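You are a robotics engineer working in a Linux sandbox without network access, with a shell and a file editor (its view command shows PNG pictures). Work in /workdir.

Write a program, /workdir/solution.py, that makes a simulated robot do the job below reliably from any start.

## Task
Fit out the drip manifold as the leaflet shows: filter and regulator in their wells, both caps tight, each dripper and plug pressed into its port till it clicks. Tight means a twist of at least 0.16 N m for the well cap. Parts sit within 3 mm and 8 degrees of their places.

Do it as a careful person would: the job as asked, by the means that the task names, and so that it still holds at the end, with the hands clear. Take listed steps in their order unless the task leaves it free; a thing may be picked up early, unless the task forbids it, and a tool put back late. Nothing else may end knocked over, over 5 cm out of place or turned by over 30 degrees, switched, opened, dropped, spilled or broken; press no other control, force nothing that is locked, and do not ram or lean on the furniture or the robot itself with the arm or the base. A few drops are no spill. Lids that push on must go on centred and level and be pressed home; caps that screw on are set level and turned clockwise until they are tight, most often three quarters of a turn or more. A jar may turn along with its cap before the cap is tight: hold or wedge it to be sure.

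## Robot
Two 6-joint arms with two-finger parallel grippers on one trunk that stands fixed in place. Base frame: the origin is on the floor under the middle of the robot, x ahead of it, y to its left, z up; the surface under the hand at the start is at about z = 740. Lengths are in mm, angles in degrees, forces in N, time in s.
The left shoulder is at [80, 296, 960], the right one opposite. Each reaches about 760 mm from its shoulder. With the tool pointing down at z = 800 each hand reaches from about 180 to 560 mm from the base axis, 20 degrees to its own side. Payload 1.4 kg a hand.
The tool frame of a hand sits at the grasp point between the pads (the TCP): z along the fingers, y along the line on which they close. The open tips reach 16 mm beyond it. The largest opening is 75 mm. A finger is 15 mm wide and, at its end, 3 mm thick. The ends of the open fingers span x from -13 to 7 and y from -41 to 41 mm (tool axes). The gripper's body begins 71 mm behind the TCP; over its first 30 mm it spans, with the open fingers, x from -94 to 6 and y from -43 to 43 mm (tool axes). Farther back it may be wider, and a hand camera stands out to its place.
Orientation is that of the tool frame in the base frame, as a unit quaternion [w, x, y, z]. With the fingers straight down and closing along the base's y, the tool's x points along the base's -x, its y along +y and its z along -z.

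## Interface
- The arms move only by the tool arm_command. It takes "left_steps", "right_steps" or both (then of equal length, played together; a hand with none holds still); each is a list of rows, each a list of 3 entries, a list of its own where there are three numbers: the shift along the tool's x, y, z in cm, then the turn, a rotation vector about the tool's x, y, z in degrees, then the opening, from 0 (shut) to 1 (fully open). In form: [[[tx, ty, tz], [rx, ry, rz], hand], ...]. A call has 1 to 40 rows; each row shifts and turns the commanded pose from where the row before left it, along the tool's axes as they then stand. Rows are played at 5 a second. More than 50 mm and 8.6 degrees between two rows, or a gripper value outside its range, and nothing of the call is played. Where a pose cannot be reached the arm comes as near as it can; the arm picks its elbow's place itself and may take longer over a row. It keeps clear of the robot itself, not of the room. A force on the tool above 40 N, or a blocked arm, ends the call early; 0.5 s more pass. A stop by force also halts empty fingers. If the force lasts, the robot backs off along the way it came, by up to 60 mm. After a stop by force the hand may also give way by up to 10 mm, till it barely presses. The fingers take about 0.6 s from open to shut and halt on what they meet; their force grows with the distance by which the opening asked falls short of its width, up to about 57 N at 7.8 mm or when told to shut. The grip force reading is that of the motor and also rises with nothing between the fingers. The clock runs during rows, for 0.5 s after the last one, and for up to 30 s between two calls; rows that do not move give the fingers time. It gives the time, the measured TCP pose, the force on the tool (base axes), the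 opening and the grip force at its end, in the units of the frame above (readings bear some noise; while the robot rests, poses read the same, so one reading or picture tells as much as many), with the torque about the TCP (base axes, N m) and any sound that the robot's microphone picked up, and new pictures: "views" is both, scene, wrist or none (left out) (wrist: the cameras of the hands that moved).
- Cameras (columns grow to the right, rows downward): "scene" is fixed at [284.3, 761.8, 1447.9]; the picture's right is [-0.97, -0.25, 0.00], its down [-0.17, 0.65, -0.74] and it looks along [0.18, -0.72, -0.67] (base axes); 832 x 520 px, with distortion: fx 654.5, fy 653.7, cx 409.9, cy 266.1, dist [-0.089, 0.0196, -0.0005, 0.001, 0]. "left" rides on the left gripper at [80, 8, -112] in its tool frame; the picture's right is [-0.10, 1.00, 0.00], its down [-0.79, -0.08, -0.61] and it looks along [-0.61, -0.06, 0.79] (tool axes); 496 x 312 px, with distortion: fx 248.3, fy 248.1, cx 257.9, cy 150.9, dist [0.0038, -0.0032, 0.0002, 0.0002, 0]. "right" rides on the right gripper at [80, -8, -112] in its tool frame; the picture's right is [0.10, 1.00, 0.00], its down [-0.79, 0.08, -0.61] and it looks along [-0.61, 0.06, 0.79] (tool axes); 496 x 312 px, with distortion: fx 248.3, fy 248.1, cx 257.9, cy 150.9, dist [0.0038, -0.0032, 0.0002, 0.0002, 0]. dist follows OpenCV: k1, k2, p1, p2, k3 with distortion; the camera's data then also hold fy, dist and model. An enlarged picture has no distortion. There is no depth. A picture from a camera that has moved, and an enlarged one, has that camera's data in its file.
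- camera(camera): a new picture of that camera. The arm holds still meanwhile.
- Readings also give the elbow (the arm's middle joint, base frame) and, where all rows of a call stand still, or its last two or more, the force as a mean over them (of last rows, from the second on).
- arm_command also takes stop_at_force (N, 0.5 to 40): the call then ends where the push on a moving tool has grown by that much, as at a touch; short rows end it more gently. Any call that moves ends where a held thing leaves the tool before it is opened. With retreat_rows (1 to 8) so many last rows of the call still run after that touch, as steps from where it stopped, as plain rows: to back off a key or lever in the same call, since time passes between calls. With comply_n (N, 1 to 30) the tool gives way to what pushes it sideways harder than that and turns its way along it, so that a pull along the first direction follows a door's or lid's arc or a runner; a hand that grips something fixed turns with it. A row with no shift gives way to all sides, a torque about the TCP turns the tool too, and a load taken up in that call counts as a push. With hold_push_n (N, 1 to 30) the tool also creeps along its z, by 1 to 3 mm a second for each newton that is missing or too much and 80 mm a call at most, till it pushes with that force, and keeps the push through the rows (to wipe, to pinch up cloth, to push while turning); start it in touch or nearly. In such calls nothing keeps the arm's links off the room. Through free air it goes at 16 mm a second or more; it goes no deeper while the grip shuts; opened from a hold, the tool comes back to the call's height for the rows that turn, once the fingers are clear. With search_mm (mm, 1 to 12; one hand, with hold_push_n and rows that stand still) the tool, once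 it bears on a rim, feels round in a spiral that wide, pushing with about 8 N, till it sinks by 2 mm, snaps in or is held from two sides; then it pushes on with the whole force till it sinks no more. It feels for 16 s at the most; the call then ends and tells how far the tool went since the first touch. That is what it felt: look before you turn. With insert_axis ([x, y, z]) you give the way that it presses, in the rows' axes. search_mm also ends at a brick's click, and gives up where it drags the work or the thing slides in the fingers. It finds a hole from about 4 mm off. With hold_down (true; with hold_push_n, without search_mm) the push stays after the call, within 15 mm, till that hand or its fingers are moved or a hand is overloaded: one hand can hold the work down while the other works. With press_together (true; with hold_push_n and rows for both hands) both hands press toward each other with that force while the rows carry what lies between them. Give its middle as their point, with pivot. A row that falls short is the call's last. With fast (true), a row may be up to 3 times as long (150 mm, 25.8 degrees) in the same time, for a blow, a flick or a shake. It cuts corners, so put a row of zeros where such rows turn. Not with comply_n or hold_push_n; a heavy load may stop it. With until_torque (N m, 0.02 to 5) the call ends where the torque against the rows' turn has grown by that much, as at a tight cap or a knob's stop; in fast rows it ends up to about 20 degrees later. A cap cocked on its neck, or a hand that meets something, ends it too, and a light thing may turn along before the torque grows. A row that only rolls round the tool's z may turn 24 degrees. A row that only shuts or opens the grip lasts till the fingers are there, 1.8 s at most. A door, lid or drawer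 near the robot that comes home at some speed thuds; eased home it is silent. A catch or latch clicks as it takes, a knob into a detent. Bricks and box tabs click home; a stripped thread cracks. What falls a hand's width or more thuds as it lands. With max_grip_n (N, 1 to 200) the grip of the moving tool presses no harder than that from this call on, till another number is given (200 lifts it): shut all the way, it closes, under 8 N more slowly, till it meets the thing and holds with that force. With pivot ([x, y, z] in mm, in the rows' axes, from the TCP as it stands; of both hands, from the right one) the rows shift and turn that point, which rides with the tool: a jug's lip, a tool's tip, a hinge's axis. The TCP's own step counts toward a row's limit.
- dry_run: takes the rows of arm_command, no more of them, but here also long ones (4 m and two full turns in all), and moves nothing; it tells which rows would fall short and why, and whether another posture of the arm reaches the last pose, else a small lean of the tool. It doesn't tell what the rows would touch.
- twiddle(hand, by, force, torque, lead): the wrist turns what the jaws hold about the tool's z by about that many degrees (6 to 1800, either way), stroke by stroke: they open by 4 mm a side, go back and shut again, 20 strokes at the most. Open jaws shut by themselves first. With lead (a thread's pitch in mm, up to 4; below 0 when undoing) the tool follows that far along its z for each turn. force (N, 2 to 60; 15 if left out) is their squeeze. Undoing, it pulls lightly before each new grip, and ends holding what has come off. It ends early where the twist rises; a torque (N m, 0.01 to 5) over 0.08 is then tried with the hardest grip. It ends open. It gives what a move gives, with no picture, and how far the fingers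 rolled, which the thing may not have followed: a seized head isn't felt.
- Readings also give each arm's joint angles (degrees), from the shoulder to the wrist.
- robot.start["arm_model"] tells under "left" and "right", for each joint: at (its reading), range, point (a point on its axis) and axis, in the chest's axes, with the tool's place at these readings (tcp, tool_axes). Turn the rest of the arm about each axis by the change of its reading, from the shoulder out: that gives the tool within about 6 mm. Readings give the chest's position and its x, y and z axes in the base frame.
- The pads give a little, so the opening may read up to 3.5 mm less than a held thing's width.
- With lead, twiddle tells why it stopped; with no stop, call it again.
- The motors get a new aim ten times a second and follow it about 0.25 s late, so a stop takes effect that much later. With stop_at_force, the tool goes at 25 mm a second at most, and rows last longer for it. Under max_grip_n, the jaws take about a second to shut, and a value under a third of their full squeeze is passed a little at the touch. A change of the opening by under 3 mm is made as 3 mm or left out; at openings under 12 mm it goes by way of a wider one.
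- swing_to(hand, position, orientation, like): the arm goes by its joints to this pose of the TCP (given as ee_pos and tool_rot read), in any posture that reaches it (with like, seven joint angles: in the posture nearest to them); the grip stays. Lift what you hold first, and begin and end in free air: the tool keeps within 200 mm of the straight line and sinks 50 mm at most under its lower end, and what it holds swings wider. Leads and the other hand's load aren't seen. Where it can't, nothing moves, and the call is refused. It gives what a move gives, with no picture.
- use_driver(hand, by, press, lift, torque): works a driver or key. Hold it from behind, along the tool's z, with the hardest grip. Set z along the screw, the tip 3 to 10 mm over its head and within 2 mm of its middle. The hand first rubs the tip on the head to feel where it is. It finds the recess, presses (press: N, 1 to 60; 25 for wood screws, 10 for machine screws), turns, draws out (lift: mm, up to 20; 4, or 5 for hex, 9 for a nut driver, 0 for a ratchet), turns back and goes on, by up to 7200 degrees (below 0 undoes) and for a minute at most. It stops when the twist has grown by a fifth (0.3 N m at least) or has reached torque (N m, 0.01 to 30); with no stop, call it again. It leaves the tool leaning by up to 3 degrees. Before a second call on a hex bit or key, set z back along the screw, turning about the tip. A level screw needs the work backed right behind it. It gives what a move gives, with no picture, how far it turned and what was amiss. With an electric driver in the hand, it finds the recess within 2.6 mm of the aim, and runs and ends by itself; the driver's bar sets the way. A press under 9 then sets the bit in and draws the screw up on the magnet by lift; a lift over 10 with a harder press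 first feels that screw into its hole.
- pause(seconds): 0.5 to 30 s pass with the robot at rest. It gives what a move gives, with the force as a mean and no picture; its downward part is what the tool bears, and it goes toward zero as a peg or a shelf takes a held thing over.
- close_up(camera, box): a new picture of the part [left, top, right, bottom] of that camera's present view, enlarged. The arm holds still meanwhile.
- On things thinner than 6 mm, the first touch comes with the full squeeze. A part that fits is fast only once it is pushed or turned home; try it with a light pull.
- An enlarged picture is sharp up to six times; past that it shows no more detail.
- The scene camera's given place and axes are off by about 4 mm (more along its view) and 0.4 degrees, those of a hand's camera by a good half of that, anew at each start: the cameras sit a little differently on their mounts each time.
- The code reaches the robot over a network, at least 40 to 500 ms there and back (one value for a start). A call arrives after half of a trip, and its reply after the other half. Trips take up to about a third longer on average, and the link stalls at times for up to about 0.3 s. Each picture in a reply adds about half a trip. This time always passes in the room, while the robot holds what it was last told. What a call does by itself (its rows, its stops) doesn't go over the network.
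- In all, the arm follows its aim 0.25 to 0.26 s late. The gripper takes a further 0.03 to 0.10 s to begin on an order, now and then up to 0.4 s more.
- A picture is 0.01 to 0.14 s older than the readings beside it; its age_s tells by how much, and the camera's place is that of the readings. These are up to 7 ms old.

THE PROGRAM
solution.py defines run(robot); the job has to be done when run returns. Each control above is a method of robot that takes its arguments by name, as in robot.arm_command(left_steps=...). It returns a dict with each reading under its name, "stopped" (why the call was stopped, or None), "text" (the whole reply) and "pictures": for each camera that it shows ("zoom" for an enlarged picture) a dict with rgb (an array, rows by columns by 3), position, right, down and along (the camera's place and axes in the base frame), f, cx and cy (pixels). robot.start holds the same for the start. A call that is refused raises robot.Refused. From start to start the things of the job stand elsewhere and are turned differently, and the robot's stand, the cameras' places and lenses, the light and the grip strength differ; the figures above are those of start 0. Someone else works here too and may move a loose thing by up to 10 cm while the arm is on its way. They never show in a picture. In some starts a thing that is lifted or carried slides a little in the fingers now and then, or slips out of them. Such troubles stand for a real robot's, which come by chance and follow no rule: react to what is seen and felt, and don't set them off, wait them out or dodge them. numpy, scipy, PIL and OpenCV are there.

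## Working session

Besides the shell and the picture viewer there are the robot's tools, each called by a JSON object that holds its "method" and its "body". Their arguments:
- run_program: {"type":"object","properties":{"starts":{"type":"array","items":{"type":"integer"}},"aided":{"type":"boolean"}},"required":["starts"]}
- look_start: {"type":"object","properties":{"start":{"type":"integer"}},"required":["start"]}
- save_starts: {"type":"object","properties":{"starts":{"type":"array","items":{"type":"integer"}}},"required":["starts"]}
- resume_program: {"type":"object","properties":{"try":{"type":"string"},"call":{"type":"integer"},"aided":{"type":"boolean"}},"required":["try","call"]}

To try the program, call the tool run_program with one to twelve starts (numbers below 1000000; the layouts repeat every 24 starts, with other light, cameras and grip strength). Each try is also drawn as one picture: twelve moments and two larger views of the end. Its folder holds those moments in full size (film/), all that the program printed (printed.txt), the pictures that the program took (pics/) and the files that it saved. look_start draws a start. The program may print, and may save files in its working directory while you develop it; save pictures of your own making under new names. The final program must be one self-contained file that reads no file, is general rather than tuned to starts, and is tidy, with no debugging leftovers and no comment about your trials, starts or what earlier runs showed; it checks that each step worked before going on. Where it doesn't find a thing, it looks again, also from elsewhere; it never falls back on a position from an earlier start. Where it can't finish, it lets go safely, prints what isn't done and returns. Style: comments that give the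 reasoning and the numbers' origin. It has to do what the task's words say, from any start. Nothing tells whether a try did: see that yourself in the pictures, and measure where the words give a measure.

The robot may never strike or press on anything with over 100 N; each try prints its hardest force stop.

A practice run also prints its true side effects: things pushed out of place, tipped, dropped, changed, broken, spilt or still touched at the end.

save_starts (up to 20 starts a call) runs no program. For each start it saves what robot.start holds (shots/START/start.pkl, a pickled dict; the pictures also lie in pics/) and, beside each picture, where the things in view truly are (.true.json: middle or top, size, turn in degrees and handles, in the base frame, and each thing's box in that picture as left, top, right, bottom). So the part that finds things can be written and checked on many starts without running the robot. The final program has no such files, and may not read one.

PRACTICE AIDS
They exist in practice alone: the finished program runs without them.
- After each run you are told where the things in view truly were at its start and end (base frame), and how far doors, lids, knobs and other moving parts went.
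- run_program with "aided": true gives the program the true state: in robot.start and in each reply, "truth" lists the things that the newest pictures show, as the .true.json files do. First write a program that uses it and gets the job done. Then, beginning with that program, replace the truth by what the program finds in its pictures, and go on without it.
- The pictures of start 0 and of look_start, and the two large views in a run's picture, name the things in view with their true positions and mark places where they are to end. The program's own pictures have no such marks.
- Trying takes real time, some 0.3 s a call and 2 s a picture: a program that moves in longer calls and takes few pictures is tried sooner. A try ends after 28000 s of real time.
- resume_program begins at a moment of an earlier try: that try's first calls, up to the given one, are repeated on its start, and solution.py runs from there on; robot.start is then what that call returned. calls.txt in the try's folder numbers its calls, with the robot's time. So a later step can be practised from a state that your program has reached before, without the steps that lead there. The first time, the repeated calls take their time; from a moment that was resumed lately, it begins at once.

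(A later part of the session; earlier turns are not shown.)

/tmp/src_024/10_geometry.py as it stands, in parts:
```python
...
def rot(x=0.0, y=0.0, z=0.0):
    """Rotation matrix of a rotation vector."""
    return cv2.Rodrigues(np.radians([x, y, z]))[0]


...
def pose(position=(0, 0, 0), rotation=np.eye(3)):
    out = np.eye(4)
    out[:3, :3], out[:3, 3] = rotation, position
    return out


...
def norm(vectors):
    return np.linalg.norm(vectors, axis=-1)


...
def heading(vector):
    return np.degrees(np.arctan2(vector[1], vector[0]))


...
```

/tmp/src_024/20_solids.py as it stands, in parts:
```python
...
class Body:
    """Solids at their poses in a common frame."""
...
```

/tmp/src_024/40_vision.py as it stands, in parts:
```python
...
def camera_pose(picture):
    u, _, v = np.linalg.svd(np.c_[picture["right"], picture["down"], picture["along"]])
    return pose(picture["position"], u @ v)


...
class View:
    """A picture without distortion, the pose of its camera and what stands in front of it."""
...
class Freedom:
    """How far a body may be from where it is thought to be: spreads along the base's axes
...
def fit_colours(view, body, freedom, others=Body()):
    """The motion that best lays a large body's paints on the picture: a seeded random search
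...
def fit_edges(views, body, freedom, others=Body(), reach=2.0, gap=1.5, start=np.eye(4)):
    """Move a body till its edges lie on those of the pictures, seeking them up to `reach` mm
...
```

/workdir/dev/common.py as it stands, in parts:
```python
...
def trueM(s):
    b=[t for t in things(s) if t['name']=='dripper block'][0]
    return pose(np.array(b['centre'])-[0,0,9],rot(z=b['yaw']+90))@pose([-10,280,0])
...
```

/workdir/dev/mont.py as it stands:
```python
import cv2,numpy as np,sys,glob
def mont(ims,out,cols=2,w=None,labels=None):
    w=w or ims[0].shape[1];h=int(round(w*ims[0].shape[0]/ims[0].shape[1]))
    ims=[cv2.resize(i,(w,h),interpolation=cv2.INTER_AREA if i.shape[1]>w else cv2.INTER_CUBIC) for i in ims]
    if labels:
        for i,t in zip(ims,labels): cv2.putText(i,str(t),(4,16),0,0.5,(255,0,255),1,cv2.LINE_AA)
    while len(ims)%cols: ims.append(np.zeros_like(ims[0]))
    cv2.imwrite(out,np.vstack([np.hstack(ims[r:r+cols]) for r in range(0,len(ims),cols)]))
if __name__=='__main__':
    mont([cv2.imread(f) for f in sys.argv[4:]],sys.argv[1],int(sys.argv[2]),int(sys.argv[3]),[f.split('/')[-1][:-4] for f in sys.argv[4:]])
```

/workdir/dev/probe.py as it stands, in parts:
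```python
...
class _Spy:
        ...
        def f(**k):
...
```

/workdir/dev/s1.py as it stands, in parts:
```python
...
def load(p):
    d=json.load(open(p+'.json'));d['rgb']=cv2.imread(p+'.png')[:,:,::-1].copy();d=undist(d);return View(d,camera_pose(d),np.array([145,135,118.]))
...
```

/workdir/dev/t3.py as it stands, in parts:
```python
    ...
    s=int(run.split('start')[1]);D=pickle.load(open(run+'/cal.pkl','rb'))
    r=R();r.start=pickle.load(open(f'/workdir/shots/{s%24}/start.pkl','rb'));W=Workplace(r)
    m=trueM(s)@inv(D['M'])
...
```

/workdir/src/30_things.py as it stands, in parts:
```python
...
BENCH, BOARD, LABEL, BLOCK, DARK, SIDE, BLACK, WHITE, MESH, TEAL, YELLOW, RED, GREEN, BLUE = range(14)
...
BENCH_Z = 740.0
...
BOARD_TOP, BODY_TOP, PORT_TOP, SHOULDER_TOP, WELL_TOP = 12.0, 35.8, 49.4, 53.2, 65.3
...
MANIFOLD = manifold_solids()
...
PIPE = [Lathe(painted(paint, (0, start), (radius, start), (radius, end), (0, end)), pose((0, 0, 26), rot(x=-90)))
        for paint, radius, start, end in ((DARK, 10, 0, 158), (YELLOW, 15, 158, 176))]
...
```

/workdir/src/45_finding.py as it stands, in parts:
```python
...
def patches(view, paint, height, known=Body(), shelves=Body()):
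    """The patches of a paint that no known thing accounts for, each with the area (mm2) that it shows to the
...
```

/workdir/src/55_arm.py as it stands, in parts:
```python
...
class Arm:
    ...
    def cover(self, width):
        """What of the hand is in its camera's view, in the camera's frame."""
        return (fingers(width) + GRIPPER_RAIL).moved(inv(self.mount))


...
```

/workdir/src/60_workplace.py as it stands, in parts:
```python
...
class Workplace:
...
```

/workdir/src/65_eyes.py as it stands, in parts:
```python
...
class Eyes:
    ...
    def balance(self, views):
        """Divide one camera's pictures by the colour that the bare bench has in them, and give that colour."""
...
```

{"method": "run_program", "body": {"starts": [1,4,7,10,15,20], "aided": true}}

```text
start 1: the program ran to its end; ended at 1007 s after 551 calls; force stops 0; side effects: none; picture: runs/028_start1/film.png
truly, at the start (base frame, mm): mesh filter middle [392.0, 302.0, 767.0], turned -115.0 degrees; pressure regulator middle [520.0, 104.0, 767.0], turned 37.0 degrees; well cap middle [253.0, 98.0, 756.0], turned 170.0 degrees; well cap middle [609.0, 104.0, 756.0], turned -60.0 degrees; red dripper middle [648.0, -269.0, 751.0], turned -80.0 degrees; blue dripper middle [589.0, -94.0, 751.0], turned 124.0 degrees; blanking plug middle [589.0, -301.0, 749.0], turned 23.0 degrees; green dripper middle [369.0, -136.0, 751.0], turned 168.0 degrees; green dripper middle [348.0, -245.0, 751.0], turned -49.0 degrees; blanking plug middle [601.0, -176.0, 749.0], turned 17.0 degrees; red dripper middle [341.0, -426.0, 751.0], turned -61.0 degrees; blue dripper middle [364.0, -343.0, 751.0], turned -29.0 degrees; dripper block middle [490.0, -380.0, 749.0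], turned -90.0 degrees
truly, at the end (base frame, mm): mesh filter middle [480.0, 19.0, 793.0], turned 148.0 degrees; pressure regulator middle [480.0, -55.0, 793.0], turned -20.0 degrees; well cap middle [480.0, 18.0, 810.0], turned 97.0 degrees; well cap middle [480.0, -55.0, 810.0], turned -92.0 degrees; red dripper middle [648.0, -269.0, 751.0], turned -80.0 degrees; blue dripper middle [589.0, -94.0, 751.0], turned 124.0 degrees; blanking plug middle [589.0, -301.0, 749.0], turned 23.0 degrees; green dripper middle [282.0, -73.0, 751.0], turned 156.0 degrees; green dripper middle [348.0, -245.0, 751.0], turned -49.0 degrees; blanking plug middle [601.0, -176.0, 749.0], turned 17.0 degrees; red dripper middle [341.0, -426.0, 751.0], turned -61.0 degrees; blue dripper middle [364.0, -343.0, 751.0], turned -29.0 degrees
Trying again: a filter seems to lie where no hand gets at it
All parts are fitted.

start 4: the program ran to its end; ended at 904 s after 510 calls; force stops 0; side effects: none; picture: runs/028_start4/film.png
truly, at the start (base frame, mm): mesh filter middle [522.0, -43.0, 767.0], turned 45.0 degrees; pressure regulator middle [648.0, -52.0, 767.0], turned -112.0 degrees; well cap middle [570.0, -386.0, 756.0], turned -83.0 degrees; well cap middle [409.0, -190.0, 756.0], turned -104.0 degrees; red dripper middle [320.0, -625.0, 751.0], turned -175.0 degrees; blue dripper middle [146.0, -519.0, 751.0], turned -122.0 degrees; blanking plug middle [313.0, -186.0, 749.0], turned -142.0 degrees; green dripper middle [212.0, -633.0, 751.0], turned 114.0 degrees; green dripper middle [232.0, -328.0, 751.0], turned -62.0 degrees; blanking plug middle [459.0, -467.0, 749.0], turned 137.0 degrees; red dripper middle [399.0, -587.0, 751.0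], turned 110.0 degrees; blue dripper middle [328.0, -471.0, 751.0], turned 114.0 degrees; dripper block middle [255.0, -509.0, 749.0], turned -135.0 degrees
truly, at the end (base frame, mm): mesh filter middle [236.0, -504.0, 785.0], turned -154.0 degrees; pressure regulator middle [648.0, -52.0, 767.0], turned -112.0 degrees; well cap middle [570.0, -386.0, 756.0], turned -83.0 degrees; well cap middle [409.0, -190.0, 756.0], turned -104.0 degrees; red dripper middle [320.0, -625.0, 751.0], turned -175.0 degrees; blue dripper middle [146.0, -519.0, 751.0], turned -122.0 degrees; blanking plug middle [313.0, -186.0, 749.0], turned -142.0 degrees; green dripper middle [212.0, -633.0, 751.0], turned 114.0 degrees; green dripper middle [232.0, -328.0, 751.0], turned -62.0 degrees; blanking plug middle [459.0, -467.0, 749.0], turned 137.0 degrees; red dripper middle [399.0, -587.0, 751.0], turned 110.0 degrees; blue dripper middle [328.0, -471.0, 751.0], turned 114.0 degrees; dripper block middle [255.0, -509.0, 749.0], turned -135.0 degrees
Trying again: the right hand's camera hardly makes out the manifold
Trying again: the left hand's camera hardly makes out the manifold
Trying again: the left hand's camera hardly makes out the manifold
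Trying again: the left hand's camera hardly makes out the manifold
Trying again: a filter isn't in its seat
Trying again: the filter lies otherwise than it seemed
Trying again: a filter seems to lie where no hand gets at it
Trying again: the filter lies otherwise than it seemed
Trying again: a filter isn't in its seat
Trying again: a filter isn't where it was
Trying again: a filter isn't in its seat
Trying again: the filter lies otherwise than it seemed
Trying again: a filter isn't where it was
ABORTED

start 7: the program ran to its end; ended at 986 s after 535 calls; force stops 0; side effects: none; picture: runs/028_start7/film.png
truly, at the start (base frame, mm): mesh filter middle [449.0, 331.0, 767.0], turned -82.0 degrees; pressure regulator middle [443.0, 488.0, 767.0], turned -34.0 degrees; well cap middle [424.0, 253.0, 756.0], turned 140.0 degrees; well cap middle [357.0, 353.0, 756.0], turned -178.0 degrees; red dripper middle [326.0, -45.0, 751.0], turned -62.0 degrees; blue dripper middle [451.0, -322.0, 751.0], turned 156.0 degrees; blanking plug middle [660.0, 25.0, 749.0], turned -52.0 degrees; green dripper middle [588.0, -10.0, 751.0], turned 176.0 degrees; green dripper middle [595.0, -53.0, 751.0], turned 138.0 degrees; blanking plug middle [622.0, -117.0, 749.0], turned -155.0 degrees; red dripper middle [333.0, -218.0, 751.0], turned 54.0 degrees; blue dripper middle [372.0, -16.0, 751.0], turned 65.0 degrees; dripper block middle [490.0, -230.0, 749.0], turned -90.0 degrees
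truly, at the end (base frame, mm): mesh filter middle [481.0, 168.0, 793.0], turned -48.0 degrees; pressure regulator middle [480.0, 95.0, 793.0], turned -132.0 degrees; well cap middle [480.0, 168.0, 810.0], turned -169.0 degrees; well cap middle [480.0, 95.0, 810.0], turned 155.0 degrees; red dripper middle [326.0, -45.0, 751.0], turned -62.0 degrees; blue dripper middle [451.0, -322.0, 751.0], turned 156.0 degrees; blanking plug middle [660.0, 25.0, 749.0], turned -52.0 degrees; green dripper middle [588.0, -10.0, 751.0], turned 176.0 degrees; green dripper middle [595.0, -53.0, 751.0], turned 138.0 degrees; blanking plug middle [622.0, -117.0, 749.0], turned -155.0 degrees; red dripper middle [333.0, -218.0, 751.0], turned 54.0 degrees; blue dripper middle [372.0, -16.0, 751.0], turned 65.0 degrees
All parts are fitted.

start 10: the program ran to its end; ended at 1042 s after 525 calls; force stops 0; side effects: none; picture: runs/028_start10/film.png
truly, at the start (base frame, mm): mesh filter middle [460.0, 329.0, 767.0], turned -145.0 degrees; pressure regulator middle [558.0, 104.0, 767.0], turned 67.0 degrees; well cap middle [434.0, 143.0, 756.0], turned -75.0 degrees; well cap middle [574.0, -75.0, 756.0], turned -176.0 degrees; red dripper middle [610.0, -302.0, 751.0], turned -80.0 degrees; blue dripper middle [327.0, -239.0, 751.0], turned 150.0 degrees; blanking plug middle [383.0, -181.0, 749.0], turned 132.0 degrees; green dripper middle [436.0, -495.0, 751.0], turned 122.0 degrees; green dripper middle [331.0, -174.0, 751.0], turned -20.0 degrees; blanking plug middle [718.0, -312.0, 749.0], turned -19.0 degrees; red dripper middle [358.0, -412.0, 751.0], turned -169.0 degrees; blue dripper middle [385.0, -493.0, 751.0], turned -1.0 degrees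; dripper block middle [490.0, -380.0, 749.0], turned -90.0 degrees
truly, at the end (base frame, mm): mesh filter middle [480.0, 18.0, 794.0], turned -132.0 degrees; pressure regulator middle [480.0, -55.0, 793.0], turned 46.0 degrees; well cap middle [480.0, 18.0, 810.0], turned -141.0 degrees; well cap middle [480.0, -55.0, 810.0], turned -171.0 degrees; red dripper middle [610.0, -302.0, 751.0], turned -80.0 degrees; blue dripper middle [327.0, -239.0, 751.0], turned 150.0 degrees; blanking plug middle [383.0, -181.0, 749.0], turned 132.0 degrees; green dripper middle [436.0, -495.0, 751.0], turned 122.0 degrees; green dripper middle [331.0, -174.0, 751.0], turned -20.0 degrees; blanking plug middle [718.0, -312.0, 749.0], turned -19.0 degrees; red dripper middle [358.0, -412.0, 751.0], turned -169.0 degrees; blue dripper middle [385.0, -493.0, 751.0], turned -1.0 degrees
All parts are fitted.

start 15: the program ran to its end; ended at 1102 s after 520 calls; force stops 0; side effects: none; picture: runs/028_start15/film.png
truly, at the start (base frame, mm): mesh filter middle [337.0, 170.0, 767.0], turned 69.0 degrees; pressure regulator middle [535.0, 201.0, 767.0], turned -141.0 degrees; well cap middle [425.0, 292.0, 756.0], turned -71.0 degrees; well cap middle [520.0, 360.0, 756.0], turned -113.0 degrees; red dripper middle [392.0, -87.0, 751.0], turned 156.0 degrees; blue dripper middle [640.0, -288.0, 751.0], turned 104.0 degrees; blanking plug middle [620.0, -419.0, 749.0], turned 96.0 degrees; green dripper middle [367.0, -251.0, 751.0], turned 74.0 degrees; green dripper middle [365.0, -170.0, 751.0], turned 156.0 degrees; blanking plug middle [531.0, -385.0, 749.0], turned 63.0 degrees; red dripper middle [361.0, -329.0, 751.0], turned 73.0 degrees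; blue dripper middle [436.0, -356.0, 751.0], turned -35.0 degrees; dripper block middle [490.0, -280.0, 749.0], turned -90.0 degrees
truly, at the end (base frame, mm): mesh filter middle [479.0, 118.0, 793.0], turned 0.0 degrees; pressure regulator middle [480.0, 46.0, 793.0], turned -173.0 degrees; well cap middle [480.0, 45.0, 810.0], turned -160.0 degrees; well cap middle [480.0, 118.0, 810.0], turned -127.0 degrees; red dripper middle [392.0, -87.0, 751.0], turned 156.0 degrees; blue dripper middle [640.0, -288.0, 751.0], turned 104.0 degrees; blanking plug middle [620.0, -419.0, 749.0], turned 96.0 degrees; green dripper middle [367.0, -251.0, 751.0], turned 74.0 degrees; green dripper middle [365.0, -170.0, 751.0], turned 156.0 degrees; blanking plug middle [531.0, -385.0, 749.0], turned 63.0 degrees; red dripper middle [361.0, -329.0, 751.0], turned 73.0 degrees; blue dripper middle [436.0, -356.0, 751.0], turned -35.0 degrees
Trying again: the manifold is nowhere to be seen
All parts are fitted.

start 20: the program ran to its end; ended at 1127 s after 582 calls; force stops 0; side effects: none; picture: runs/028_start20/film.png
truly, at the start (base frame, mm): mesh filter middle [441.0, 356.0, 767.0], turned -12.0 degrees; pressure regulator middle [424.0, 215.0, 767.0], turned 92.0 degrees; well cap middle [577.0, 346.0, 756.0], turned 141.0 degrees; well cap middle [629.0, 128.0, 756.0], turned -67.0 degrees; red dripper middle [598.0, -16.0, 751.0], turned -31.0 degrees; blue dripper middle [618.0, -251.0, 751.0], turned 115.0 degrees; green dripper middle [627.0, -332.0, 751.0], turned 65.0 degrees; green dripper middle [337.0, -85.0, 751.0], turned 152.0 degrees; blanking plug middle [496.0, -372.0, 749.0], turned -116.0 degrees; red dripper middle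 [605.0, -124.0, 751.0], turned 126.0 degrees; blue dripper middle [341.0, -252.0, 751.0], turned -148.0 degrees; dripper block middle [490.0, -280.0, 749.0], turned -90.0 degrees
truly, at the end (base frame, mm): mesh filter middle [480.0, 117.0, 794.0], turned -103.0 degrees; pressure regulator middle [480.0, 45.0, 793.0], turned 130.0 degrees; well cap middle [480.0, 45.0, 810.0], turned 104.0 degrees; well cap middle [480.0, 118.0, 810.0], turned 28.0 degrees; red dripper middle [598.0, -16.0, 751.0], turned -31.0 degrees; blue dripper middle [618.0, -251.0, 751.0], turned 115.0 degrees; blanking plug middle [256.0, -316.0, 749.0], turned -78.0 degrees; green dripper middle [627.0, -332.0, 751.0], turned 65.0 degrees; green dripper middle [337.0, -85.0, 751.0], turned 152.0 degrees; blanking plug middle [496.0, -372.0, 749.0], turned -116.0 degrees; red dripper middle [605.0, -124.0, 751.0], turned 126.0 degrees; blue dripper middle [341.0, -252.0, 751.0], turned -148.0 degrees
Trying again: the cap lies otherwise than it seemed
All parts are fitted.
```

```bash
cd /workdir; grep -v "rest " runs/028_start4/log.txt | cut -c1-150 | head -24; echo; grep -v "rest " runs/028_start15/log.txt | cut -c1-150 | head -6; echo; grep -n "filter\|BEAR" runs/028_start1/log.txt | cut -c1-170 | head -12; for s in 1 7 10 15 20; do echo == $s; head -1 runs/028_start$s/log.txt | cut -c1-140; grep "FORCED\|sits.*cap\|inserted\|BEAR" runs/028_start$s/log.txt | cut -c1-130; done
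```

```text
  53.4 #18 sight True q 0.51 [ 0.66 -3.94 -2.08] [-0.02  0.03  1.16] o001
 124.8 #49 sight False q 0.12 [0. 0. 0.] [0. 0. 0.] o017
 124.8 #49 sight False q 0.47 [ 0.  0. -0.] [0. 0. 0.] o018
 124.8 #49 sight True q 0.75 [ 3.92 -6.65  1.27] [ 0.7   0.37 -0.29] o019
 124.8 #49 sight False q 0.33 [0. 0. 0.] [0. 0. 0.] o020
 124.8 #49 sight False q 0.48 [ 0. -0.  0.] [0. 0. 0.] o021
 124.8 #49 sight False q 0.26 [ 0. -0.  0.] [0. 0. 0.] o022
 165.7 #62 sight False q 0.32 [-0.  0. -0.] [0. 0. 0.] o023
 165.7 #62 sight False q 0.38 [0. 0. 0.] [0. 0. 0.] o024
 165.7 #62 sight True q 0.64 [-0.52 -1.06 -0.02] [-0.39 -0.3   0.25] o025
 165.7 #62 sight True q 0.51 [ 3.32 -1.1  -2.48] [1.24 0.03 0.1 ] o026
 165.7 #62 sight False q 0.15 [-0. -0. -0.] [0. 0. 0.] o027
 165.7 #62 sight True q 0.52 [-1.7  -1.93 -1.  ] [ 0.01 -0.6   0.55] o028
 199.8 #76 sight False q 0.49 [0. 0. 0.] [0. 0. 0.] o029
 199.8 #76 sight False q 0.31 [0. 0. 0.] [0. 0. 0.] o030
 199.8 #76 sight False q 0.42 [0. 0. 0.] [0. 0. 0.] o031
 199.8 #76 sight True q 0.54 [ 0.48 -4.62  4.59] [-0.96 -0.31  0.9 ] o032
 199.8 #76 sight False q 0.33 [0. 0. 0.] [0. 0. 0.] o033
 199.8 #76 sight False q 0.25 [0. 0. 0.] [0. 0. 0.] o034
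 217.5 #88 sight False q 0.30 [ 0.  0. -0.] [0. 0. 0.] o035
 217.5 #88 sight False q 0.45 [0. 0. 0.] [0. 0. 0.] o036
 217.5 #88 sight False q 0.35 [0. 0. 0.] [0. 0. 0.] o037
 217.5 #88 sight True q 0.57 [ 1.04 -2.27 -3.93] [0.18 0.24 0.06] o038
 217.5 #88 sight False q 0.32 [-0.  0.  0.] [0. 0. 0.] o039

 158.5 #55 sight True q 0.84 [4.84 6.35 0.75] [-2.63 -4.41  2.2 ] o017
 158.5 #55 sight True q 0.84 [ 1.57 15.95 12.79] [-0.82 -3.02  2.22] o018
 158.5 #55 sight True q 0.80 [7.77 7.73 6.22] [-1.73 -4.    1.87] o019
 158.5 #55 sight True q 0.81 [ 4.48  8.95 11.09] [-1.1  -4.17 -0.77] o020
 158.5 #55 sight True q 0.83 [-0.48  7.16 -2.96] [-2.11 -4.25  2.58] o021
 158.5 #55 sight True q 0.81 [ 2.46 14.17 10.61] [-0.94 -3.28  2.13] o022

2:  35.8 #14 rest filter q 0.10 at [ 560.6 -111.3  752. ] yaw -149 tilt 90.0 | TRUE err [ 168.6 -413.3  -15. ] yaw -115.0 tilt 0 o002
4:  35.8 #15 rest filter q 0.00 at [245.5 365.6 767.5] yaw 0 tilt 0.0 | TRUE err [-146.5   63.6    0.5] yaw -115.0 tilt 0 o004
6:  35.8 #16 rest filter q 0.56 at [ 706.5 -207.9  752.1] yaw -165 tilt 90.0 | TRUE err [ 314.5 -509.9  -14.9] yaw -115.0 tilt 0 o006
33: 150.1 #54 BEARINGS missing [] M [471.64 -95.46] -1.8
36: 150.1 #54 SETBACK in fetch : a filter seems to lie where no hand gets at it
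37: 150.1 #54 SEEK ['filter']
38: 174.8 #58 rest filter q 0.22 at [ 822.5 -241.1  751.9] yaw -100 tilt 90.0 | TRUE err [ 430.5 -543.1  -15.1] yaw -115.0 tilt 0 o032
39: 183.4 #62 rest filter q 0.16 at [ 553.7 -105.6  752.1] yaw -150 tilt 90.0 | TRUE err [ 161.7 -407.6  -14.9] yaw -115.0 tilt 0 o033
40: 183.4 #64 rest filter q 0.75 at [396.7 309.  767.2] yaw -94 tilt 0.1 | TRUE err [4.7 7.  0.2] yaw -115.0 tilt 0 o034
41: 183.4 #64 PICK filter [397. 309. 767.] 0.79 left L40 sl0 g40 sk0 open46 q[-13.  23. 129.  17.  38. -70.]
42: 195.1 #66 rest filter q 0.75 at [397.3 308.1 768.7] yaw -167 tilt 0.1 | TRUE err [5.3 6.1 1.7] yaw -115.0 tilt 0 o035
45: 204.5 #72 INSERT filter [475.  22.] 0.89 left L40 sl-0 gNone skNone open34 q[-33.  36. 101.   4.  -4.   3.]
== 1
  24.6 #9 sight True q 0.82 [-11.53   1.09   1.47] [-0.23  0.12 -1.7 ] o001
 150.1 #54 BEARINGS missing [] M [471.64 -95.46] -1.8
 233.2 #90   inserted tries 1 fast False TRUE [480.0, 19.0, 793.0] y148 t0
 277.4 #118   inserted tries 1 fast False TRUE [480.0, -55.0, 793.0] y-20 t0
 330.8 #135 FORCED [-2.65 -1.69  0.  ]
 345.0 #145   inserted tries 1 fast False TRUE [480.0, 18.0, 819.0] y97 t0
 365.6 #150   sits True cap q 0.74 e 110 [-0.3 -0.5  8.1] tilt 0.0 TRUE [480.0, 18.0, 819.0] y97 t0 o059
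 647.2 #332   sits True cap q 0.89 e 126 [ 0.2 -0.1 -0.2] tilt 0.1 TRUE [480.0, 18.0, 810.0] y97 t0 o061
 680.6 #351 FORCED [ 0.17 -3.22  0.  ]
 715.5 #378   inserted tries 2 fast False TRUE [480.0, -55.0, 819.0] y-92 t0
 733.9 #382   sits True cap q 0.78 e 116 [ 0.2 -0.1  8.9] tilt 0.0 TRUE [480.0, -55.0, 819.0] y-92 t0 o073
 996.8 #549   sits True cap q 0.65 e 85 [ 0.2  0.2 -1.2] tilt 0.7 TRUE [480.0, -55.0, 810.0] y-92 t0 o075
== 7
  21.0 #9 sight True q 0.86 [-5.56  2.75 -1.94] [-0.14  0.3  -0.19] o001
 158.3 #55 BEARINGS missing [] M [478.12  54.35] -0.2
 207.1 #81   inserted tries 1 fast False TRUE [481.0, 168.0, 804.0] y-48 t1
 278.6 #126   inserted tries 1 fast False TRUE [480.0, 95.0, 793.0] y-132 t0
 311.0 #141 FORCED [ 2.61 -1.84  0.  ]
 330.6 #155   inserted tries 1 fast False TRUE [480.0, 168.0, 819.0] y-169 t0
 337.0 #157   sits True cap q 0.87 e 128 [-0.4 -0.3  8. ] tilt 0.2 TRUE [480.0, 168.0, 819.0] y-169 t0 o058
 617.0 #325   sits True cap q 0.76 e 123 [ 0.2 -0.  -0.1] tilt 0.3 TRUE [480.0, 168.0, 810.0] y-169 t0 o060
 648.8 #338 FORCED [0.08 3.53 0.  ]
 664.9 #349   inserted tries 1 fast False TRUE [484.0, 94.0, 820.0] y-142 t6
 671.1 #351   sits False cap q 0.29 e -2 [ 1.8 -1.2  8.3] tilt 2.0 TRUE [484.0, 94.0, 820.0] y-142 t6 o068
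 703.3 #368   sits True cap q 0.87 e 122 [-0.1 -0.4  8.7] tilt 0.1 TRUE [480.0, 95.0, 819.0] y155 t0 o070
 976.2 #533   sits True cap q 0.80 e 125 [ 0.3 -0.  -0.5] tilt 0.2 TRUE [480.0, 95.0, 810.0] y155 t0 o072
== 10
  26.1 #9 sight True q 0.87 [-2.03  3.91  5.58] [-0.11 -0.39  0.57] o001
 157.2 #54 BEARINGS missing [] M [475.38 -99.32] 0.1
 207.4 #79   inserted tries 1 fast False TRUE [481.0, 17.0, 809.0] y-131 t0
 283.3 #123   inserted tries 1 fast False TRUE [480.0, -55.0, 793.0] y46 t0
 323.3 #137 FORCED [-3.26  0.68  0.  ]
 342.3 #150 FORCED [-4.07  0.54  0.  ]
 397.7 #186   inserted tries 4 fast False TRUE [480.0, 18.0, 819.0] y-141 t0
 403.7 #188   sits True cap q 0.90 e 134 [-0.4 -0.4  8. ] tilt 0.2 TRUE [480.0, 18.0, 819.0] y-141 t0 o072
 686.9 #341   sits True cap q 0.78 e 134 [ 0.2  0.1 -0.4] tilt 0.4 TRUE [480.0, 18.0, 810.0] y-141 t0 o074
 746.8 #367   inserted tries 1 fast False TRUE [480.0, -55.0, 819.0] y-170 t0
 751.9 #369   sits True cap q 0.75 e 121 [ 0.2 -0.4  8.6] tilt 0.0 TRUE [480.0, -55.0, 819.0] y-170 t0 o083
1030.7 #523   sits True cap q 0.72 e 85 [ 0.4 -0.3 -1.5] tilt 2.8 TRUE [480.0, -55.0, 810.0] y-171 t0 o085
== 15
  77.6 #30 rest filter q 0.04 at [ 793.8 -114.7  767.5] yaw -41 tilt 0.0 | TRUE err [ 456.8 -284.7    0.5] yaw 69.0 tilt 0 o001
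 213.5 #69 BEARINGS missing [] M [483.44   0.9 ] -0.2
 274.4 #96   inserted tries 1 fast False TRUE [479.0, 118.0, 793.0] y1 t0
 323.6 #124   inserted tries 1 fast False TRUE [480.0, 46.0, 793.0] y-173 t0
 365.6 #140 FORCED [-1.02  3.4   0.  ]
 386.1 #151   inserted tries 1 fast False TRUE [480.0, 118.0, 819.0] y-127 t0
 391.3 #153   sits True cap q 0.84 e 125 [-0.5 -0.5  8.1] tilt 0.1 TRUE [480.0, 118.0, 819.0] y-127 t0 o053
 703.6 #316   sits True cap q 0.79 e 130 [ 0.2 -0.1 -0.1] tilt 0.3 TRUE [480.0, 118.0, 810.0] y-127 t0 o055
 738.6 #331 FORCED [-2.98 -1.8   0.  ]
 760.4 #343   inserted tries 1 fast False TRUE [480.0, 45.0, 819.0] y-160 t0
 766.7 #345   sits True cap q 0.85 e 129 [-0.3 -0.5  8.5] tilt 0.3 TRUE [480.0, 45.0, 819.0] y-160 t0 o063
1091.7 #519   sits True cap q 0.95 e 139 [ 0.   0.1 -0.1] tilt 0.1 TRUE [480.0, 45.0, 810.0] y-160 t0 o066
== 20
  42.5 #16 sight False q 0.46 [-0.  0.  0.] [0. 0. 0.] o001
 260.5 #86 BEARINGS missing ['plug'] M [475.48  -6.54] -0.8
 330.2 #124   inserted tries 2 fast False TRUE [481.0, 117.0, 809.0] y-103 t1
 405.6 #170   inserted tries 1 fast False TRUE [480.0, 45.0, 793.0] y130 t0
 444.3 #186 FORCED [-2.64 -2.99  0.  ]
 463.4 #200 FORCED [-0.56 -3.55  0.  ]
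 502.2 #226   inserted tries 3 fast False TRUE [480.0, 45.0, 819.0] y119 t0
 509.2 #228   sits True cap q 0.87 e 124 [-0.2 -0.2  8.5] tilt 0.4 TRUE [480.0, 45.0, 819.0] y119 t0 o090
 783.8 #392   sits True cap q 0.81 e 123 [ 0.2 -0.1 -0.3] tilt 0.2 TRUE [480.0, 45.0, 810.0] y104 t0 o092
 843.1 #420   inserted tries 1 fast False TRUE [480.0, 118.0, 819.0] y26 t0
 851.4 #422   sits True cap q 0.81 e 112 [-0.2 -0.3  8.3] tilt 0.1 TRUE [480.0, 118.0, 819.0] y26 t0 o101
1118.1 #581   sits True cap q 0.74 e 123 [-0.   0.  -0.4] tilt 0.6 TRUE [480.0, 118.0, 810.0] y28 t0 o103
```

```bash
cd /workdir; ls runs/028_start4/pics | head -20; head -20 runs/028_start4/calls.txt | cut -c1-120; cat runs/028_start4/pics/$(ls runs/028_start4/pics | grep json | sed -n 5p) | head -c 600
```

```text
000_left.json
000_left.png
000_right.json
000_right.png
000_scene.json
000_scene.png
008_zoom.json
008_zoom.png
011_zoom.json
011_zoom.png
012_zoom.json
012_zoom.png
013_zoom.json
013_zoom.png
018_zoom.json
018_zoom.png
022_zoom.json
022_zoom.png
024_zoom.json
024_zoom.png
1 0.8 s swing_to
2 9.5 s arm_command
3 11.7 s arm_command
4 12.6 s swing_to
5 17.7 s arm_command
6 17.8 s close_up
7 24.6 s arm_command
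8 24.7 s close_up
9 25.1 s close_up
10 26.4 s close_up
11 33.8 s arm_command
12 40.9 s arm_command
13 41.0 s close_up
14 48.5 s arm_command
15 53.4 s arm_command
16 53.6 s close_up
17 53.9 s close_up
18 55.2 s close_up
19 56.2 s close_up
20 61.9 s arm_command
{"position": [431.6, -82.3, 1142.7], "right": [0.9949, 0.0782, 0.0639], "down": [0.0693, -0.989, 0.131], "along": [0.0734, -0.1259, -0.9893], "f": 247.4, "cx": 257.4, "cy": 150.7, "age_s": 0.026}
```

```bash
cd /workdir; rm -f v/a.jpg; r=runs/028_start4; python dev/mont.py v/a.jpg 3 520 $r/pics/0{11,12,13,18,22,24}_zoom.png $r/o001* runs/028_start15/pics/01[0-4]_zoom.png; ls $r/pics | sed -n 20,30p
```

```text
024_zoom.png
025_zoom.json
025_zoom.png
026_zoom.json
026_zoom.png
029_zoom.json
029_zoom.png
030_zoom.json
030_zoom.png
031_zoom.json
031_zoom.png
```

View /workdir/v/a.jpg

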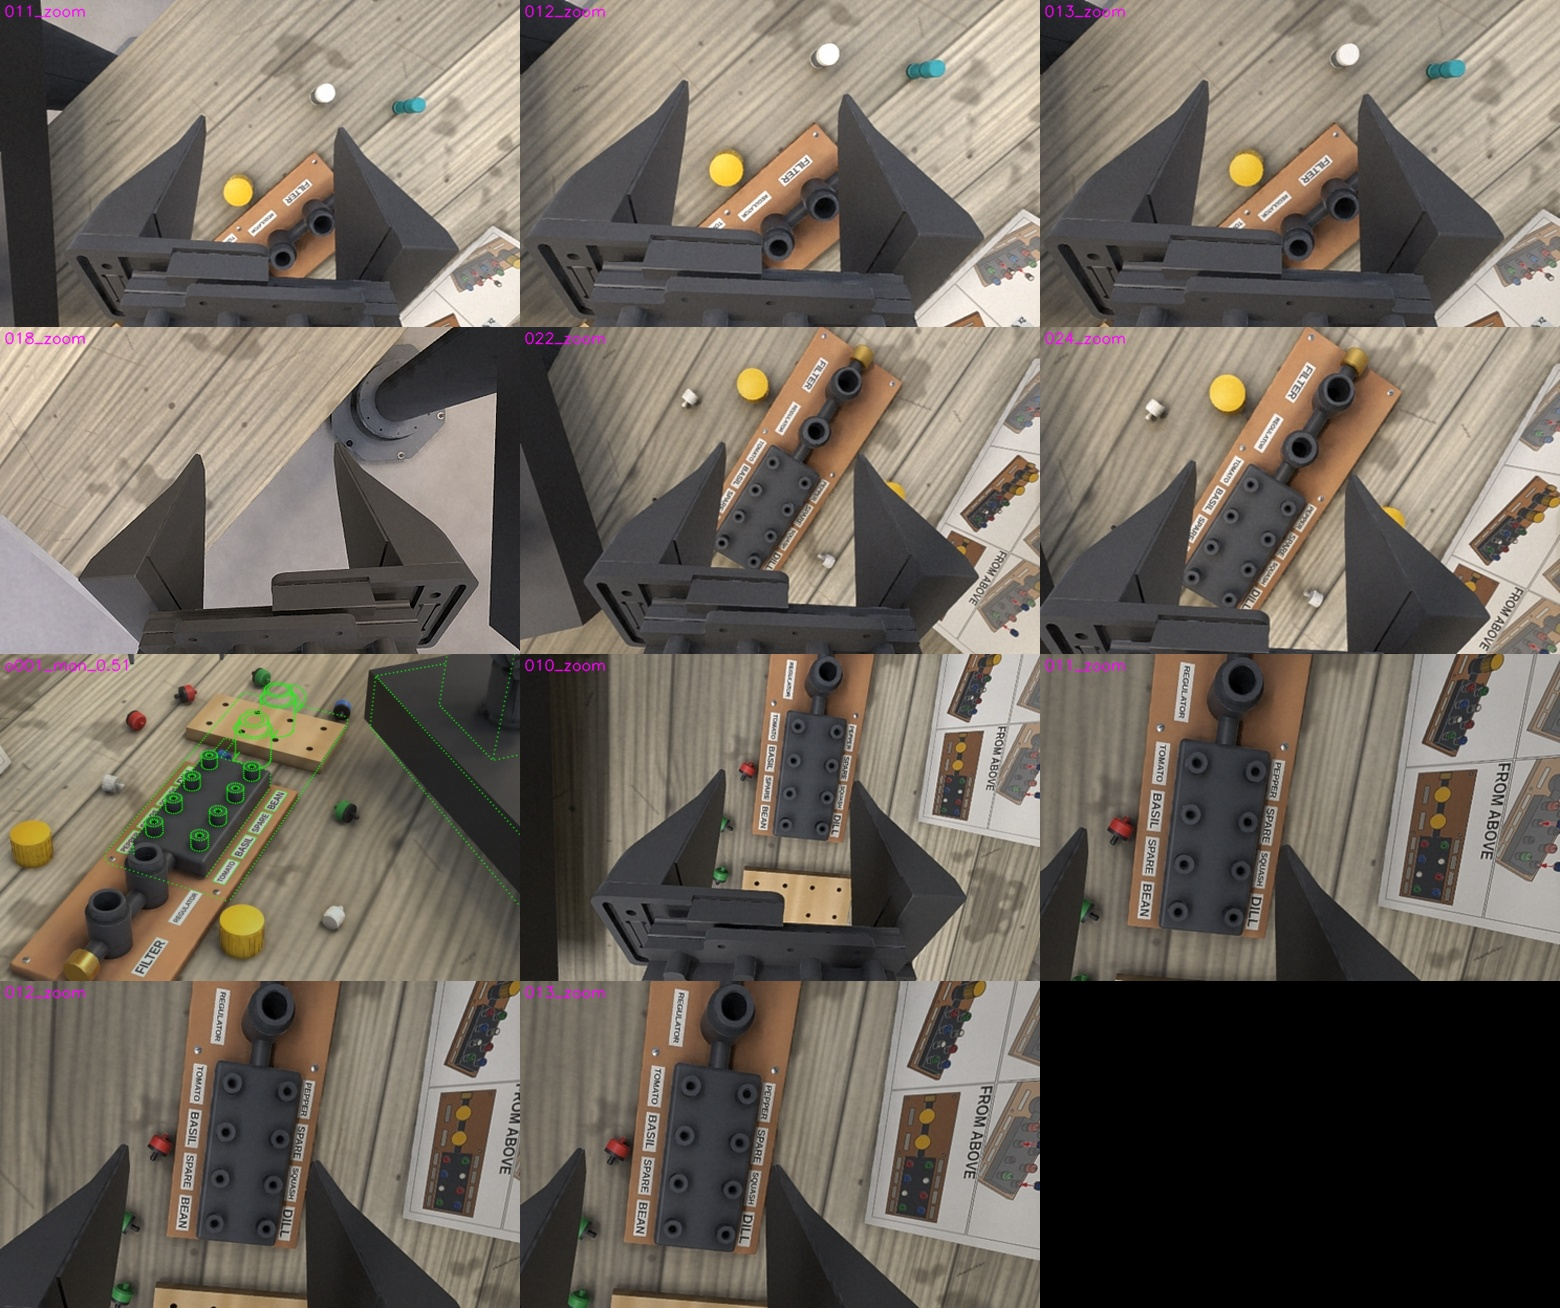

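```bash
cd /workdir/dev; export OMP_NUM_THREADS=1 OPENBLAS_NUM_THREADS=1; sed -n 40,60p common.py; sed -n 1,200p ../src/40_vision.py
```

```text
        except EOFError:return
        if tag in(None,d['tag']): d['run']=run;yield _unplain(d)
def view_of(d):
    return View(dict(d,rgb=cv2.imdecode(d['pic'],1)),d['place'],d['bench'],d['cover'])
BYNAME={k.name:k for k in KINDS}
# --------------------------------------------------------------------------------------
# Vision: a model is laid on a picture first by its colours, then exactly by its edges.
# --------------------------------------------------------------------------------------

def camera_pose(picture):
    u, _, v = np.linalg.svd(np.c_[picture["right"], picture["down"], picture["along"]])
    return pose(picture["position"], u @ v)


def colour_features(rgb):
    total = rgb.sum(-1) + 0.15      # the constant keeps the grain in black from reading as colour
    return np.stack([np.log(total / 3), (rgb[..., 0] - rgb[..., 1]) / total,
                     (rgb[..., 1] - rgb[..., 2]) / total], -1)


class View:
    """A picture without distortion, the pose of its camera and what stands in front of it."""

    def __init__(self, picture, place, bench_colour, cover=Body()):
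        self.rgb = cv2.GaussianBlur((picture["rgb"] / bench_colour).astype(np.float32), (0, 0), 0.7)
        self.f, self.centre = picture["f"], np.array([picture["cx"], picture["cy"]])
        self.size = np.array(self.rgb.shape[1::-1])
        self.place, self.cover, self._chances = place, cover, None
        self.shaded = False     # in the hand's shadow, white plastic may be darker than what is behind it

    @property
    def eye(self):
        return self.place[:3, 3]

    @property
    def chances(self):
        """For each pixel, the chance of each paint."""
        if self._chances is None:
            off = (colour_features(self.rgb)[:, :, None] - PAINT_MEAN) / PAINT_SPREAD
            like = (1 + (off * off).sum(-1) / 8) ** -5.5
            for group in (ALIKE[:-1] == DARK, ALIKE[:-1] == WHITE):
                like[..., group] = like[..., group].max(-1, keepdims=True)
            total = like[..., np.unique(ALIKE)].sum(-1, keepdims=True)
            self._chances = like / (total + 2e-3)       # the constant is "none of them"
        return self._chances

    def project(self, points):
        local = apply(inv(self.place), points)
        return self.centre + self.f * local[..., :2] / np.maximum(local[..., 2:], 1.0)

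    def rays(self, pixels):
        return unit(np.c_[(pixels - self.centre) / self.f, np.ones(len(pixels))]) @ self.place[:3, :3].T

    def scale(self, point):
        """Pixels to the millimetre at a point."""
        return self.f / np.maximum(apply(inv(self.place), point)[..., 2], 1.0)

    def shows(self, points, margin=3):
        pixels = self.project(points)
        inside = ((pixels > margin) & (pixels < self.size - 1 - margin)).all(1)
        return inside & ~self.cover.hides(np.zeros(3), apply(inv(self.place), points))

    def grid(self, stride):
        u, v = np.meshgrid(np.arange(0, self.size[0], stride), np.arange(0, self.size[1], stride))
        return np.c_[u.ravel(), v.ravel()], u.shape

    def sample(self, image, pixels):
        return cv2.remap(image, pixels.astype(np.float32), None, cv2.INTER_LINEAR,
                         borderMode=cv2.BORDER_REPLICATE)


class Freedom:
    """How far a body may be from where it is thought to be: spreads along the base's axes
    and about them through a pivot. A fit's unknowns are multiples of these."""

    def __init__(self, pivot, shift, turn):
        self.pivot, self.spread = np.array(pivot), np.r_[np.ones(3) * shift, np.ones(3) * turn]

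    def motion(self, amounts):
        step = amounts * self.spread
        return pose(step[:3]) @ about(self.pivot, rot(*step[3:]))


def fit_colours(view, body, freedom, others=Body()):
    """The motion that best lays a large body's paints on the picture: a seeded random search
    that narrows round its best draws."""
    pixels, shape = view.grid(view.size[0] // 120)
    rays = view.rays(pixels)
    depth, paint = body.hit(view.eye, rays)
    on = np.isfinite(depth)
    # A band of bench round the outline keeps the body from shrinking into a patch of its colour.
    near = cv2.erode(np.where(on, depth, 1e6).reshape(shape).astype(np.float32), np.ones((5, 5))).ravel()
    depth, paint = np.where(on, depth, near), np.where(on, paint, BENCH)
    covered = np.isfinite(view.cover.hit(np.zeros(3), rays @ view.place[:3, :3])[0])
    use = np.flatnonzero((depth < 1e5) & ~covered & (others.hit(view.eye, rays)[0] > depth))
    if len(use) < 30:
        return np.eye(4)
    random = np.random.default_rng(0)
    use = random.permutation(use)[:700]
    points, paint = view.eye + depth[use, None] * rays[use], paint[use]
    covered = cv2.resize(covered.reshape(shape).astype(np.uint8), tuple(view.size)) > 0
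    gains = np.pad(np.where(covered[..., None], 0.5, view.chances), ((1, 1), (1, 1), (0, 0)), constant_values=0.5)
    mean, scatter = np.zeros(6), np.eye(6)
    for blur in np.geomspace(6, 1, 12):
        soft = cv2.blur(gains, (2 * int(blur) + 1,) * 2)
        draws = random.multivariate_normal(mean, scatter, 300)
        at = view.project(np.array([apply(freedom.motion(draw), points) for draw in draws]))
        at = np.clip(at + 1.5, 0, view.size + 1).astype(int)
        score = soft[at[..., 1], at[..., 0], paint].mean(1) - 0.002 * (draws ** 2).sum(1)
        best = draws[np.argsort(-score)[:30]]
        mean, scatter = best.mean(0), (best - mean).T @ (best - mean) / len(best)
    return freedom.motion(mean)


def edge_model(view, body, others, gap):
    """The body's edge points that the picture shows, their tangents, and the change of colour
    to be expected across each (zero where the same paint lies on both sides, NaN for any change)."""
    points, tangents = body.edges(view.eye, gap)
    shown = view.shows(points) & ~others.hides(view.eye, points)
    points, tangents = points[shown], tangents[shown]
    pixels, normals = edge_normals(view, points, tangents)
    whole = body + others + view.cover.moved(view.place)
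    ahead, behind = (np.maximum(whole.hit(view.eye, view.rays(pixels + side * normals))[1], BENCH)
                     for side in (1.5, -1.5))
    change = (PAINT_MEAN[ahead] - PAINT_MEAN[behind]) * EDGE_WEIGHTS
    change[view.shaded & ((ahead == WHITE) != (behind == WHITE))] = np.nan
    return points, tangents, change


# Shading changes brightness but not hue, so a step in hue counts for more.
EDGE_WEIGHTS = np.array([1.0, 7.0, 7.0], np.float32)


def edge_normals(view, points, tangents):
    pixels = view.project(points)
    along = unit(view.project(points + 0.05 * tangents) - pixels)
    return pixels, np.c_[-along[:, 1], along[:, 0]]


def find_edges(view, pixels, normals, change, reach):
    """How far along each normal the picture has the expected edge, and how clear it is (0 to 1)."""
    steps, rows = np.arange(-np.ceil(reach) - 2.5, np.ceil(reach) + 2.6, 0.5), np.arange(len(pixels))
    line, along = pixels[:, None] + steps[:, None] * normals[:, None], normals[:, None, ::-1] * [1, -1]
    rgb = np.mean([view.sample(view.rgb, line + aside * along) for aside in (-1.5, 0, 1.5)], axis=0)
    features = colour_features(rgb) * EDGE_WEIGHTS
    seen = features[:, 6:] - features[:, :-6]
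    known = norm(change)[:, None] > 0
    agree = (unit(seen) * unit(change)[:, None]).sum(-1)
    clear = np.where(known, norm(seen) * np.maximum(agree, 0) ** 2, 0.6 * norm(seen))
    clear = clear / (clear + np.maximum(0.12, 0.3 * np.nan_to_num(norm(change), nan=0.8))[:, None])
    # The edge itself lies where the plain colour changes fastest.
    slope = norm(rgb[:, 2:] - rgb[:, :-2])
    before, here, after = slope[:, 1:-3], slope[:, 2:-2], slope[:, 3:-1]
    steps = steps[3:-3]
    clear = clear * ((here >= before) & (here > after))
    best = (clear * np.exp(-0.7 * (steps / reach) ** 2)).argmax(1)
    bend = np.minimum((before - 2 * here + after)[rows, best], -1e-9)
    return steps[best] + np.clip(0.25 * (before - after)[rows, best] / bend, -0.3, 0.3), clear[rows, best]


def evidence(view, body, others):
    """The length (mm) of a body's edges that a picture has right where they belong, less a share of those
    that it lacks. Unlike the share of edges found, it doesn't favour a pose that shows few edges."""
    points, tangents, change = edge_model(view, body, others, 0.6)
    if len(points) < 5:
        return 0.0
    pixels, normals = edge_normals(view, points, tangents)
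    off, clear = find_edges(view, pixels, normals, change, 2.0)
    length = 0.6 * norm(view.project(points + tangents) - pixels) / view.scale(points)
    found = np.minimum(clear / 0.35, 1) * np.exp(-(off / 1.2) ** 2)
    return length @ (found - np.where(norm(change) < 0.3, 0.25, 0.4))


def fit_edges(views, body, freedom, others=Body(), reach=2.0, gap=1.5, start=np.eye(4)):
    """Move a body till its edges lie on those of the pictures, seeking them up to `reach` mm
    off. Gives the motion and the share of its edges between two paints that were found."""
    amounts = np.r_[apply(start, freedom.pivot) - freedom.pivot, rotvec(start)] / freedom.spread
    bodies, found, expected = body if isinstance(body, list) else [body] * len(views), 0, 0
    for step, share in enumerate((1, 1, 0.7, 0.5, 0.35, 0.25, 0.15, 0.15)):
        motion = freedom.motion(amounts)
        if step in (0, 3, 6):
            models = [edge_model(view, each.moved(motion), others, gap) for view, each in zip(views, bodies)]
            back = inv(motion)
        matrix, pull, found, expected = np.eye(6), -amounts, 0, 0
        for view, (points, tangents, change) in zip(views, models):
            if len(points) < 5:
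                continue
            points, tangents = apply(motion @ back, points), tangents @ (motion @ back)[:3, :3].T
            pixels, normals = edge_normals(view, points, tangents)
            scale = np.median(view.scale(points))
            span = max(2.0, share * reach * scale)
            off, clear = find_edges(view, pixels, normals, change, span)
            rest = apply(inv(motion), points)
            slopes = np.stack([((view.project(apply(freedom.motion(amounts + 1e-3 * e), rest)) - pixels)
                                * normals).sum(1) / 1e-3 for e in np.eye(6)], 1)
            weight = clear ** 2 / (1 + (off / (0.4 * span)) ** 2) ** 2
            matrix, pull = matrix + slopes.T @ (weight[:, None] * slopes), pull + slopes.T @ (weight * off)
            strong = ~(norm(change) < 0.3)
            found += (strong & (clear > 0.3) & (abs(off) < max(1.0, 0.35 * scale))).sum()
            expected += strong.sum()
        amounts = amounts + np.linalg.solve(matrix, pull)
    return freedom.motion(amounts), found / (expected + 10)
```

```bash
cd /workdir/dev; export OMP_NUM_THREADS=1 OPENBLAS_NUM_THREADS=1; cat > n6.py <<'EOF'
from common import *
from multiprocessing import Pool
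def one(f):
    s=int(f.split('start')[1].split('/')[0]);d=json.load(open(f));d['rgb']=cv2.imread(f[:-4]+'png')[:,:,::-1]
    class R:pass
    r=R();r.start=pickle.load(open(f'/workdir/shots/{s%24}/start.pkl','rb'));W=Workplace(r);E=Eyes(W);a=W.arms[1]
    v=View(d,camera_pose(d),np.ones(3),a.cover(75)+a.cover(45)+a.cover(15))
    try:E.balance([v])
    except Exception as e: return f,'balance',e
    M=trueM(s);out=[]
    found=[p for p,_ in patches(v,BOARD,BOARD_TOP) if norm(p[0,:2])<900]
    if not found: return f,'none'
    first=found[0];points=np.vstack([p for p in found if norm(p.mean(0)-first.mean(0))<200])
    rect=cv2.minAreaRect(points[:,:2].astype(np.float32));middle=np.r_[rect[0],BENCH_Z]
    yaw=heading(np.linalg.svd(points-points.mean(0),full_matrices=False)[2][0])
    for stages in ((((30,30,.1),(.01,.01,8)),(6,(.1,.1,2))),(((30,30,10),(3,3,8)),(6,(2,2,2)))):
        fits=[]
        for g in [pose(middle,rot(z=yaw+t)) for t in (90,-90)]:
            for sh,t in stages: g=fit_colours(v,Body(MANIFOLD+PIPE,g),Freedom(g[:3,3],sh,t))@g
            m,q=fit_edges([v],Body(MANIFOLD,g),Freedom(middle,8,(1,1,2)),Body(PIPE,g),reach=5,gap=2.5)
            fits.append(((m@g)[:3,0]@M[:3,0]<0,round(q,2)))
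        out.append([float(x[1]) for x in sorted(fits)])
    return f[14:],int(max(rect[1])),out
F=[f for f in sorted(glob.glob('/workdir/runs/028*/pics/0[0-7]*_zoom.json')) if json.load(open(f))['f']<256]
print(len(F))
for r in Pool(2).imap(one,F[::2]): print(*r)
EOF
timeout 550 python n6.py
```

```text
65
028_start1/pics/010_zoom.json 181 [[0.79, 0.18], [0.8, 0.17]]
028_start1/pics/041_zoom.json 255 [[0.87, 0.03], [0.87, 0.0]]
028_start1/pics/047_zoom.json 301 [[0.41, 0.02], [0.51, 0.07]]
028_start1/pics/053_zoom.json 228 [[0.77, 0.15], [0.78, 0.17]]
028_start1/pics/061_zoom.json 353 [[0.81, 0.14], [0.81, 0.16]]
028_start1/pics/066_zoom.json 357 [[0.75, 0.31], [0.75, 0.15]]
028_start1/pics/071_zoom.json 326 [[0.61, 0.12], [0.45, 0.28]]
028_start10/pics/010_zoom.json 323 [[0.08, 0.1], [0.28, 0.11]]
028_start10/pics/043_zoom.json 265 [[0.86, 0.08], [0.85, 0.04]]
028_start10/pics/049_zoom.json 241 [[0.0, 0.0], [0.2, 0.04]]
028_start10/pics/055_zoom.json 185 [[0.35, 0.19], [0.26, 0.06]]
028_start10/pics/063_zoom.json 278 [[0.85, 0.17], [0.85, 0.19]]
028_start10/pics/068_zoom.json 247 [[0.12, 0.07], [0.0, 0.01]]
/workdir/runs/028_start10/pics/073_zoom.json none
028_start15/pics/018_zoom.json 333 [[0.08, 0.12], [0.08, 0.11]]
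028_start15/pics/061_zoom.json 190 [[0.08, 0.11], [0.11, 0.08]]
028_start15/pics/066_zoom.json 302 [[0.84, 0.11], [0.85, 0.16]]
028_start15/pics/071_zoom.json 324 [[0.8, 0.07], [0.8, 0.11]]
028_start15/pics/079_zoom.json 267 [[0.36, 0.18], [0.78, 0.2]]
028_start20/pics/019_zoom.json 157 [[0.25, 0.04], [0.19, 0.08]]
/workdir/runs/028_start4/pics/018_zoom.json none
028_start4/pics/053_zoom.json 135 [[0.09, 0.15], [0.08, 0.09]]
028_start4/pics/058_zoom.json 140 [[0.08, 0.22], [0.12, 0.21]]
028_start4/pics/063_zoom.json 186 [[0.34, 0.55], [0.29, 0.55]]
028_start4/pics/070_zoom.json 10 [[0.0, 0.0], [0.0, 0.0]]
028_start4/pics/075_zoom.json 199 [[0.81, 0.23], [0.83, 0.22]]
028_start7/pics/010_zoom.json 191 [[0.89, 0.15], [0.88, 0.13]]
028_start7/pics/047_zoom.json 184 [[0.13, 0.1], [0.31, 0.15]]
028_start7/pics/052_zoom.json 492 [[0.23, 0.11], [0.33, 0.14]]
028_start7/pics/057_zoom.json 154 [[0.02, 0.02], [0.04, 0.15]]
028_start7/pics/065_zoom.json 269 [[0.15, 0.16], [0.49, 0.2]]
028_start7/pics/070_zoom.json 319 [[0.27, 0.15], [0.85, 0.26]]
028_start7/pics/075_zoom.json 342 [[0.42, 0.1], [0.78, 0.13]]
```

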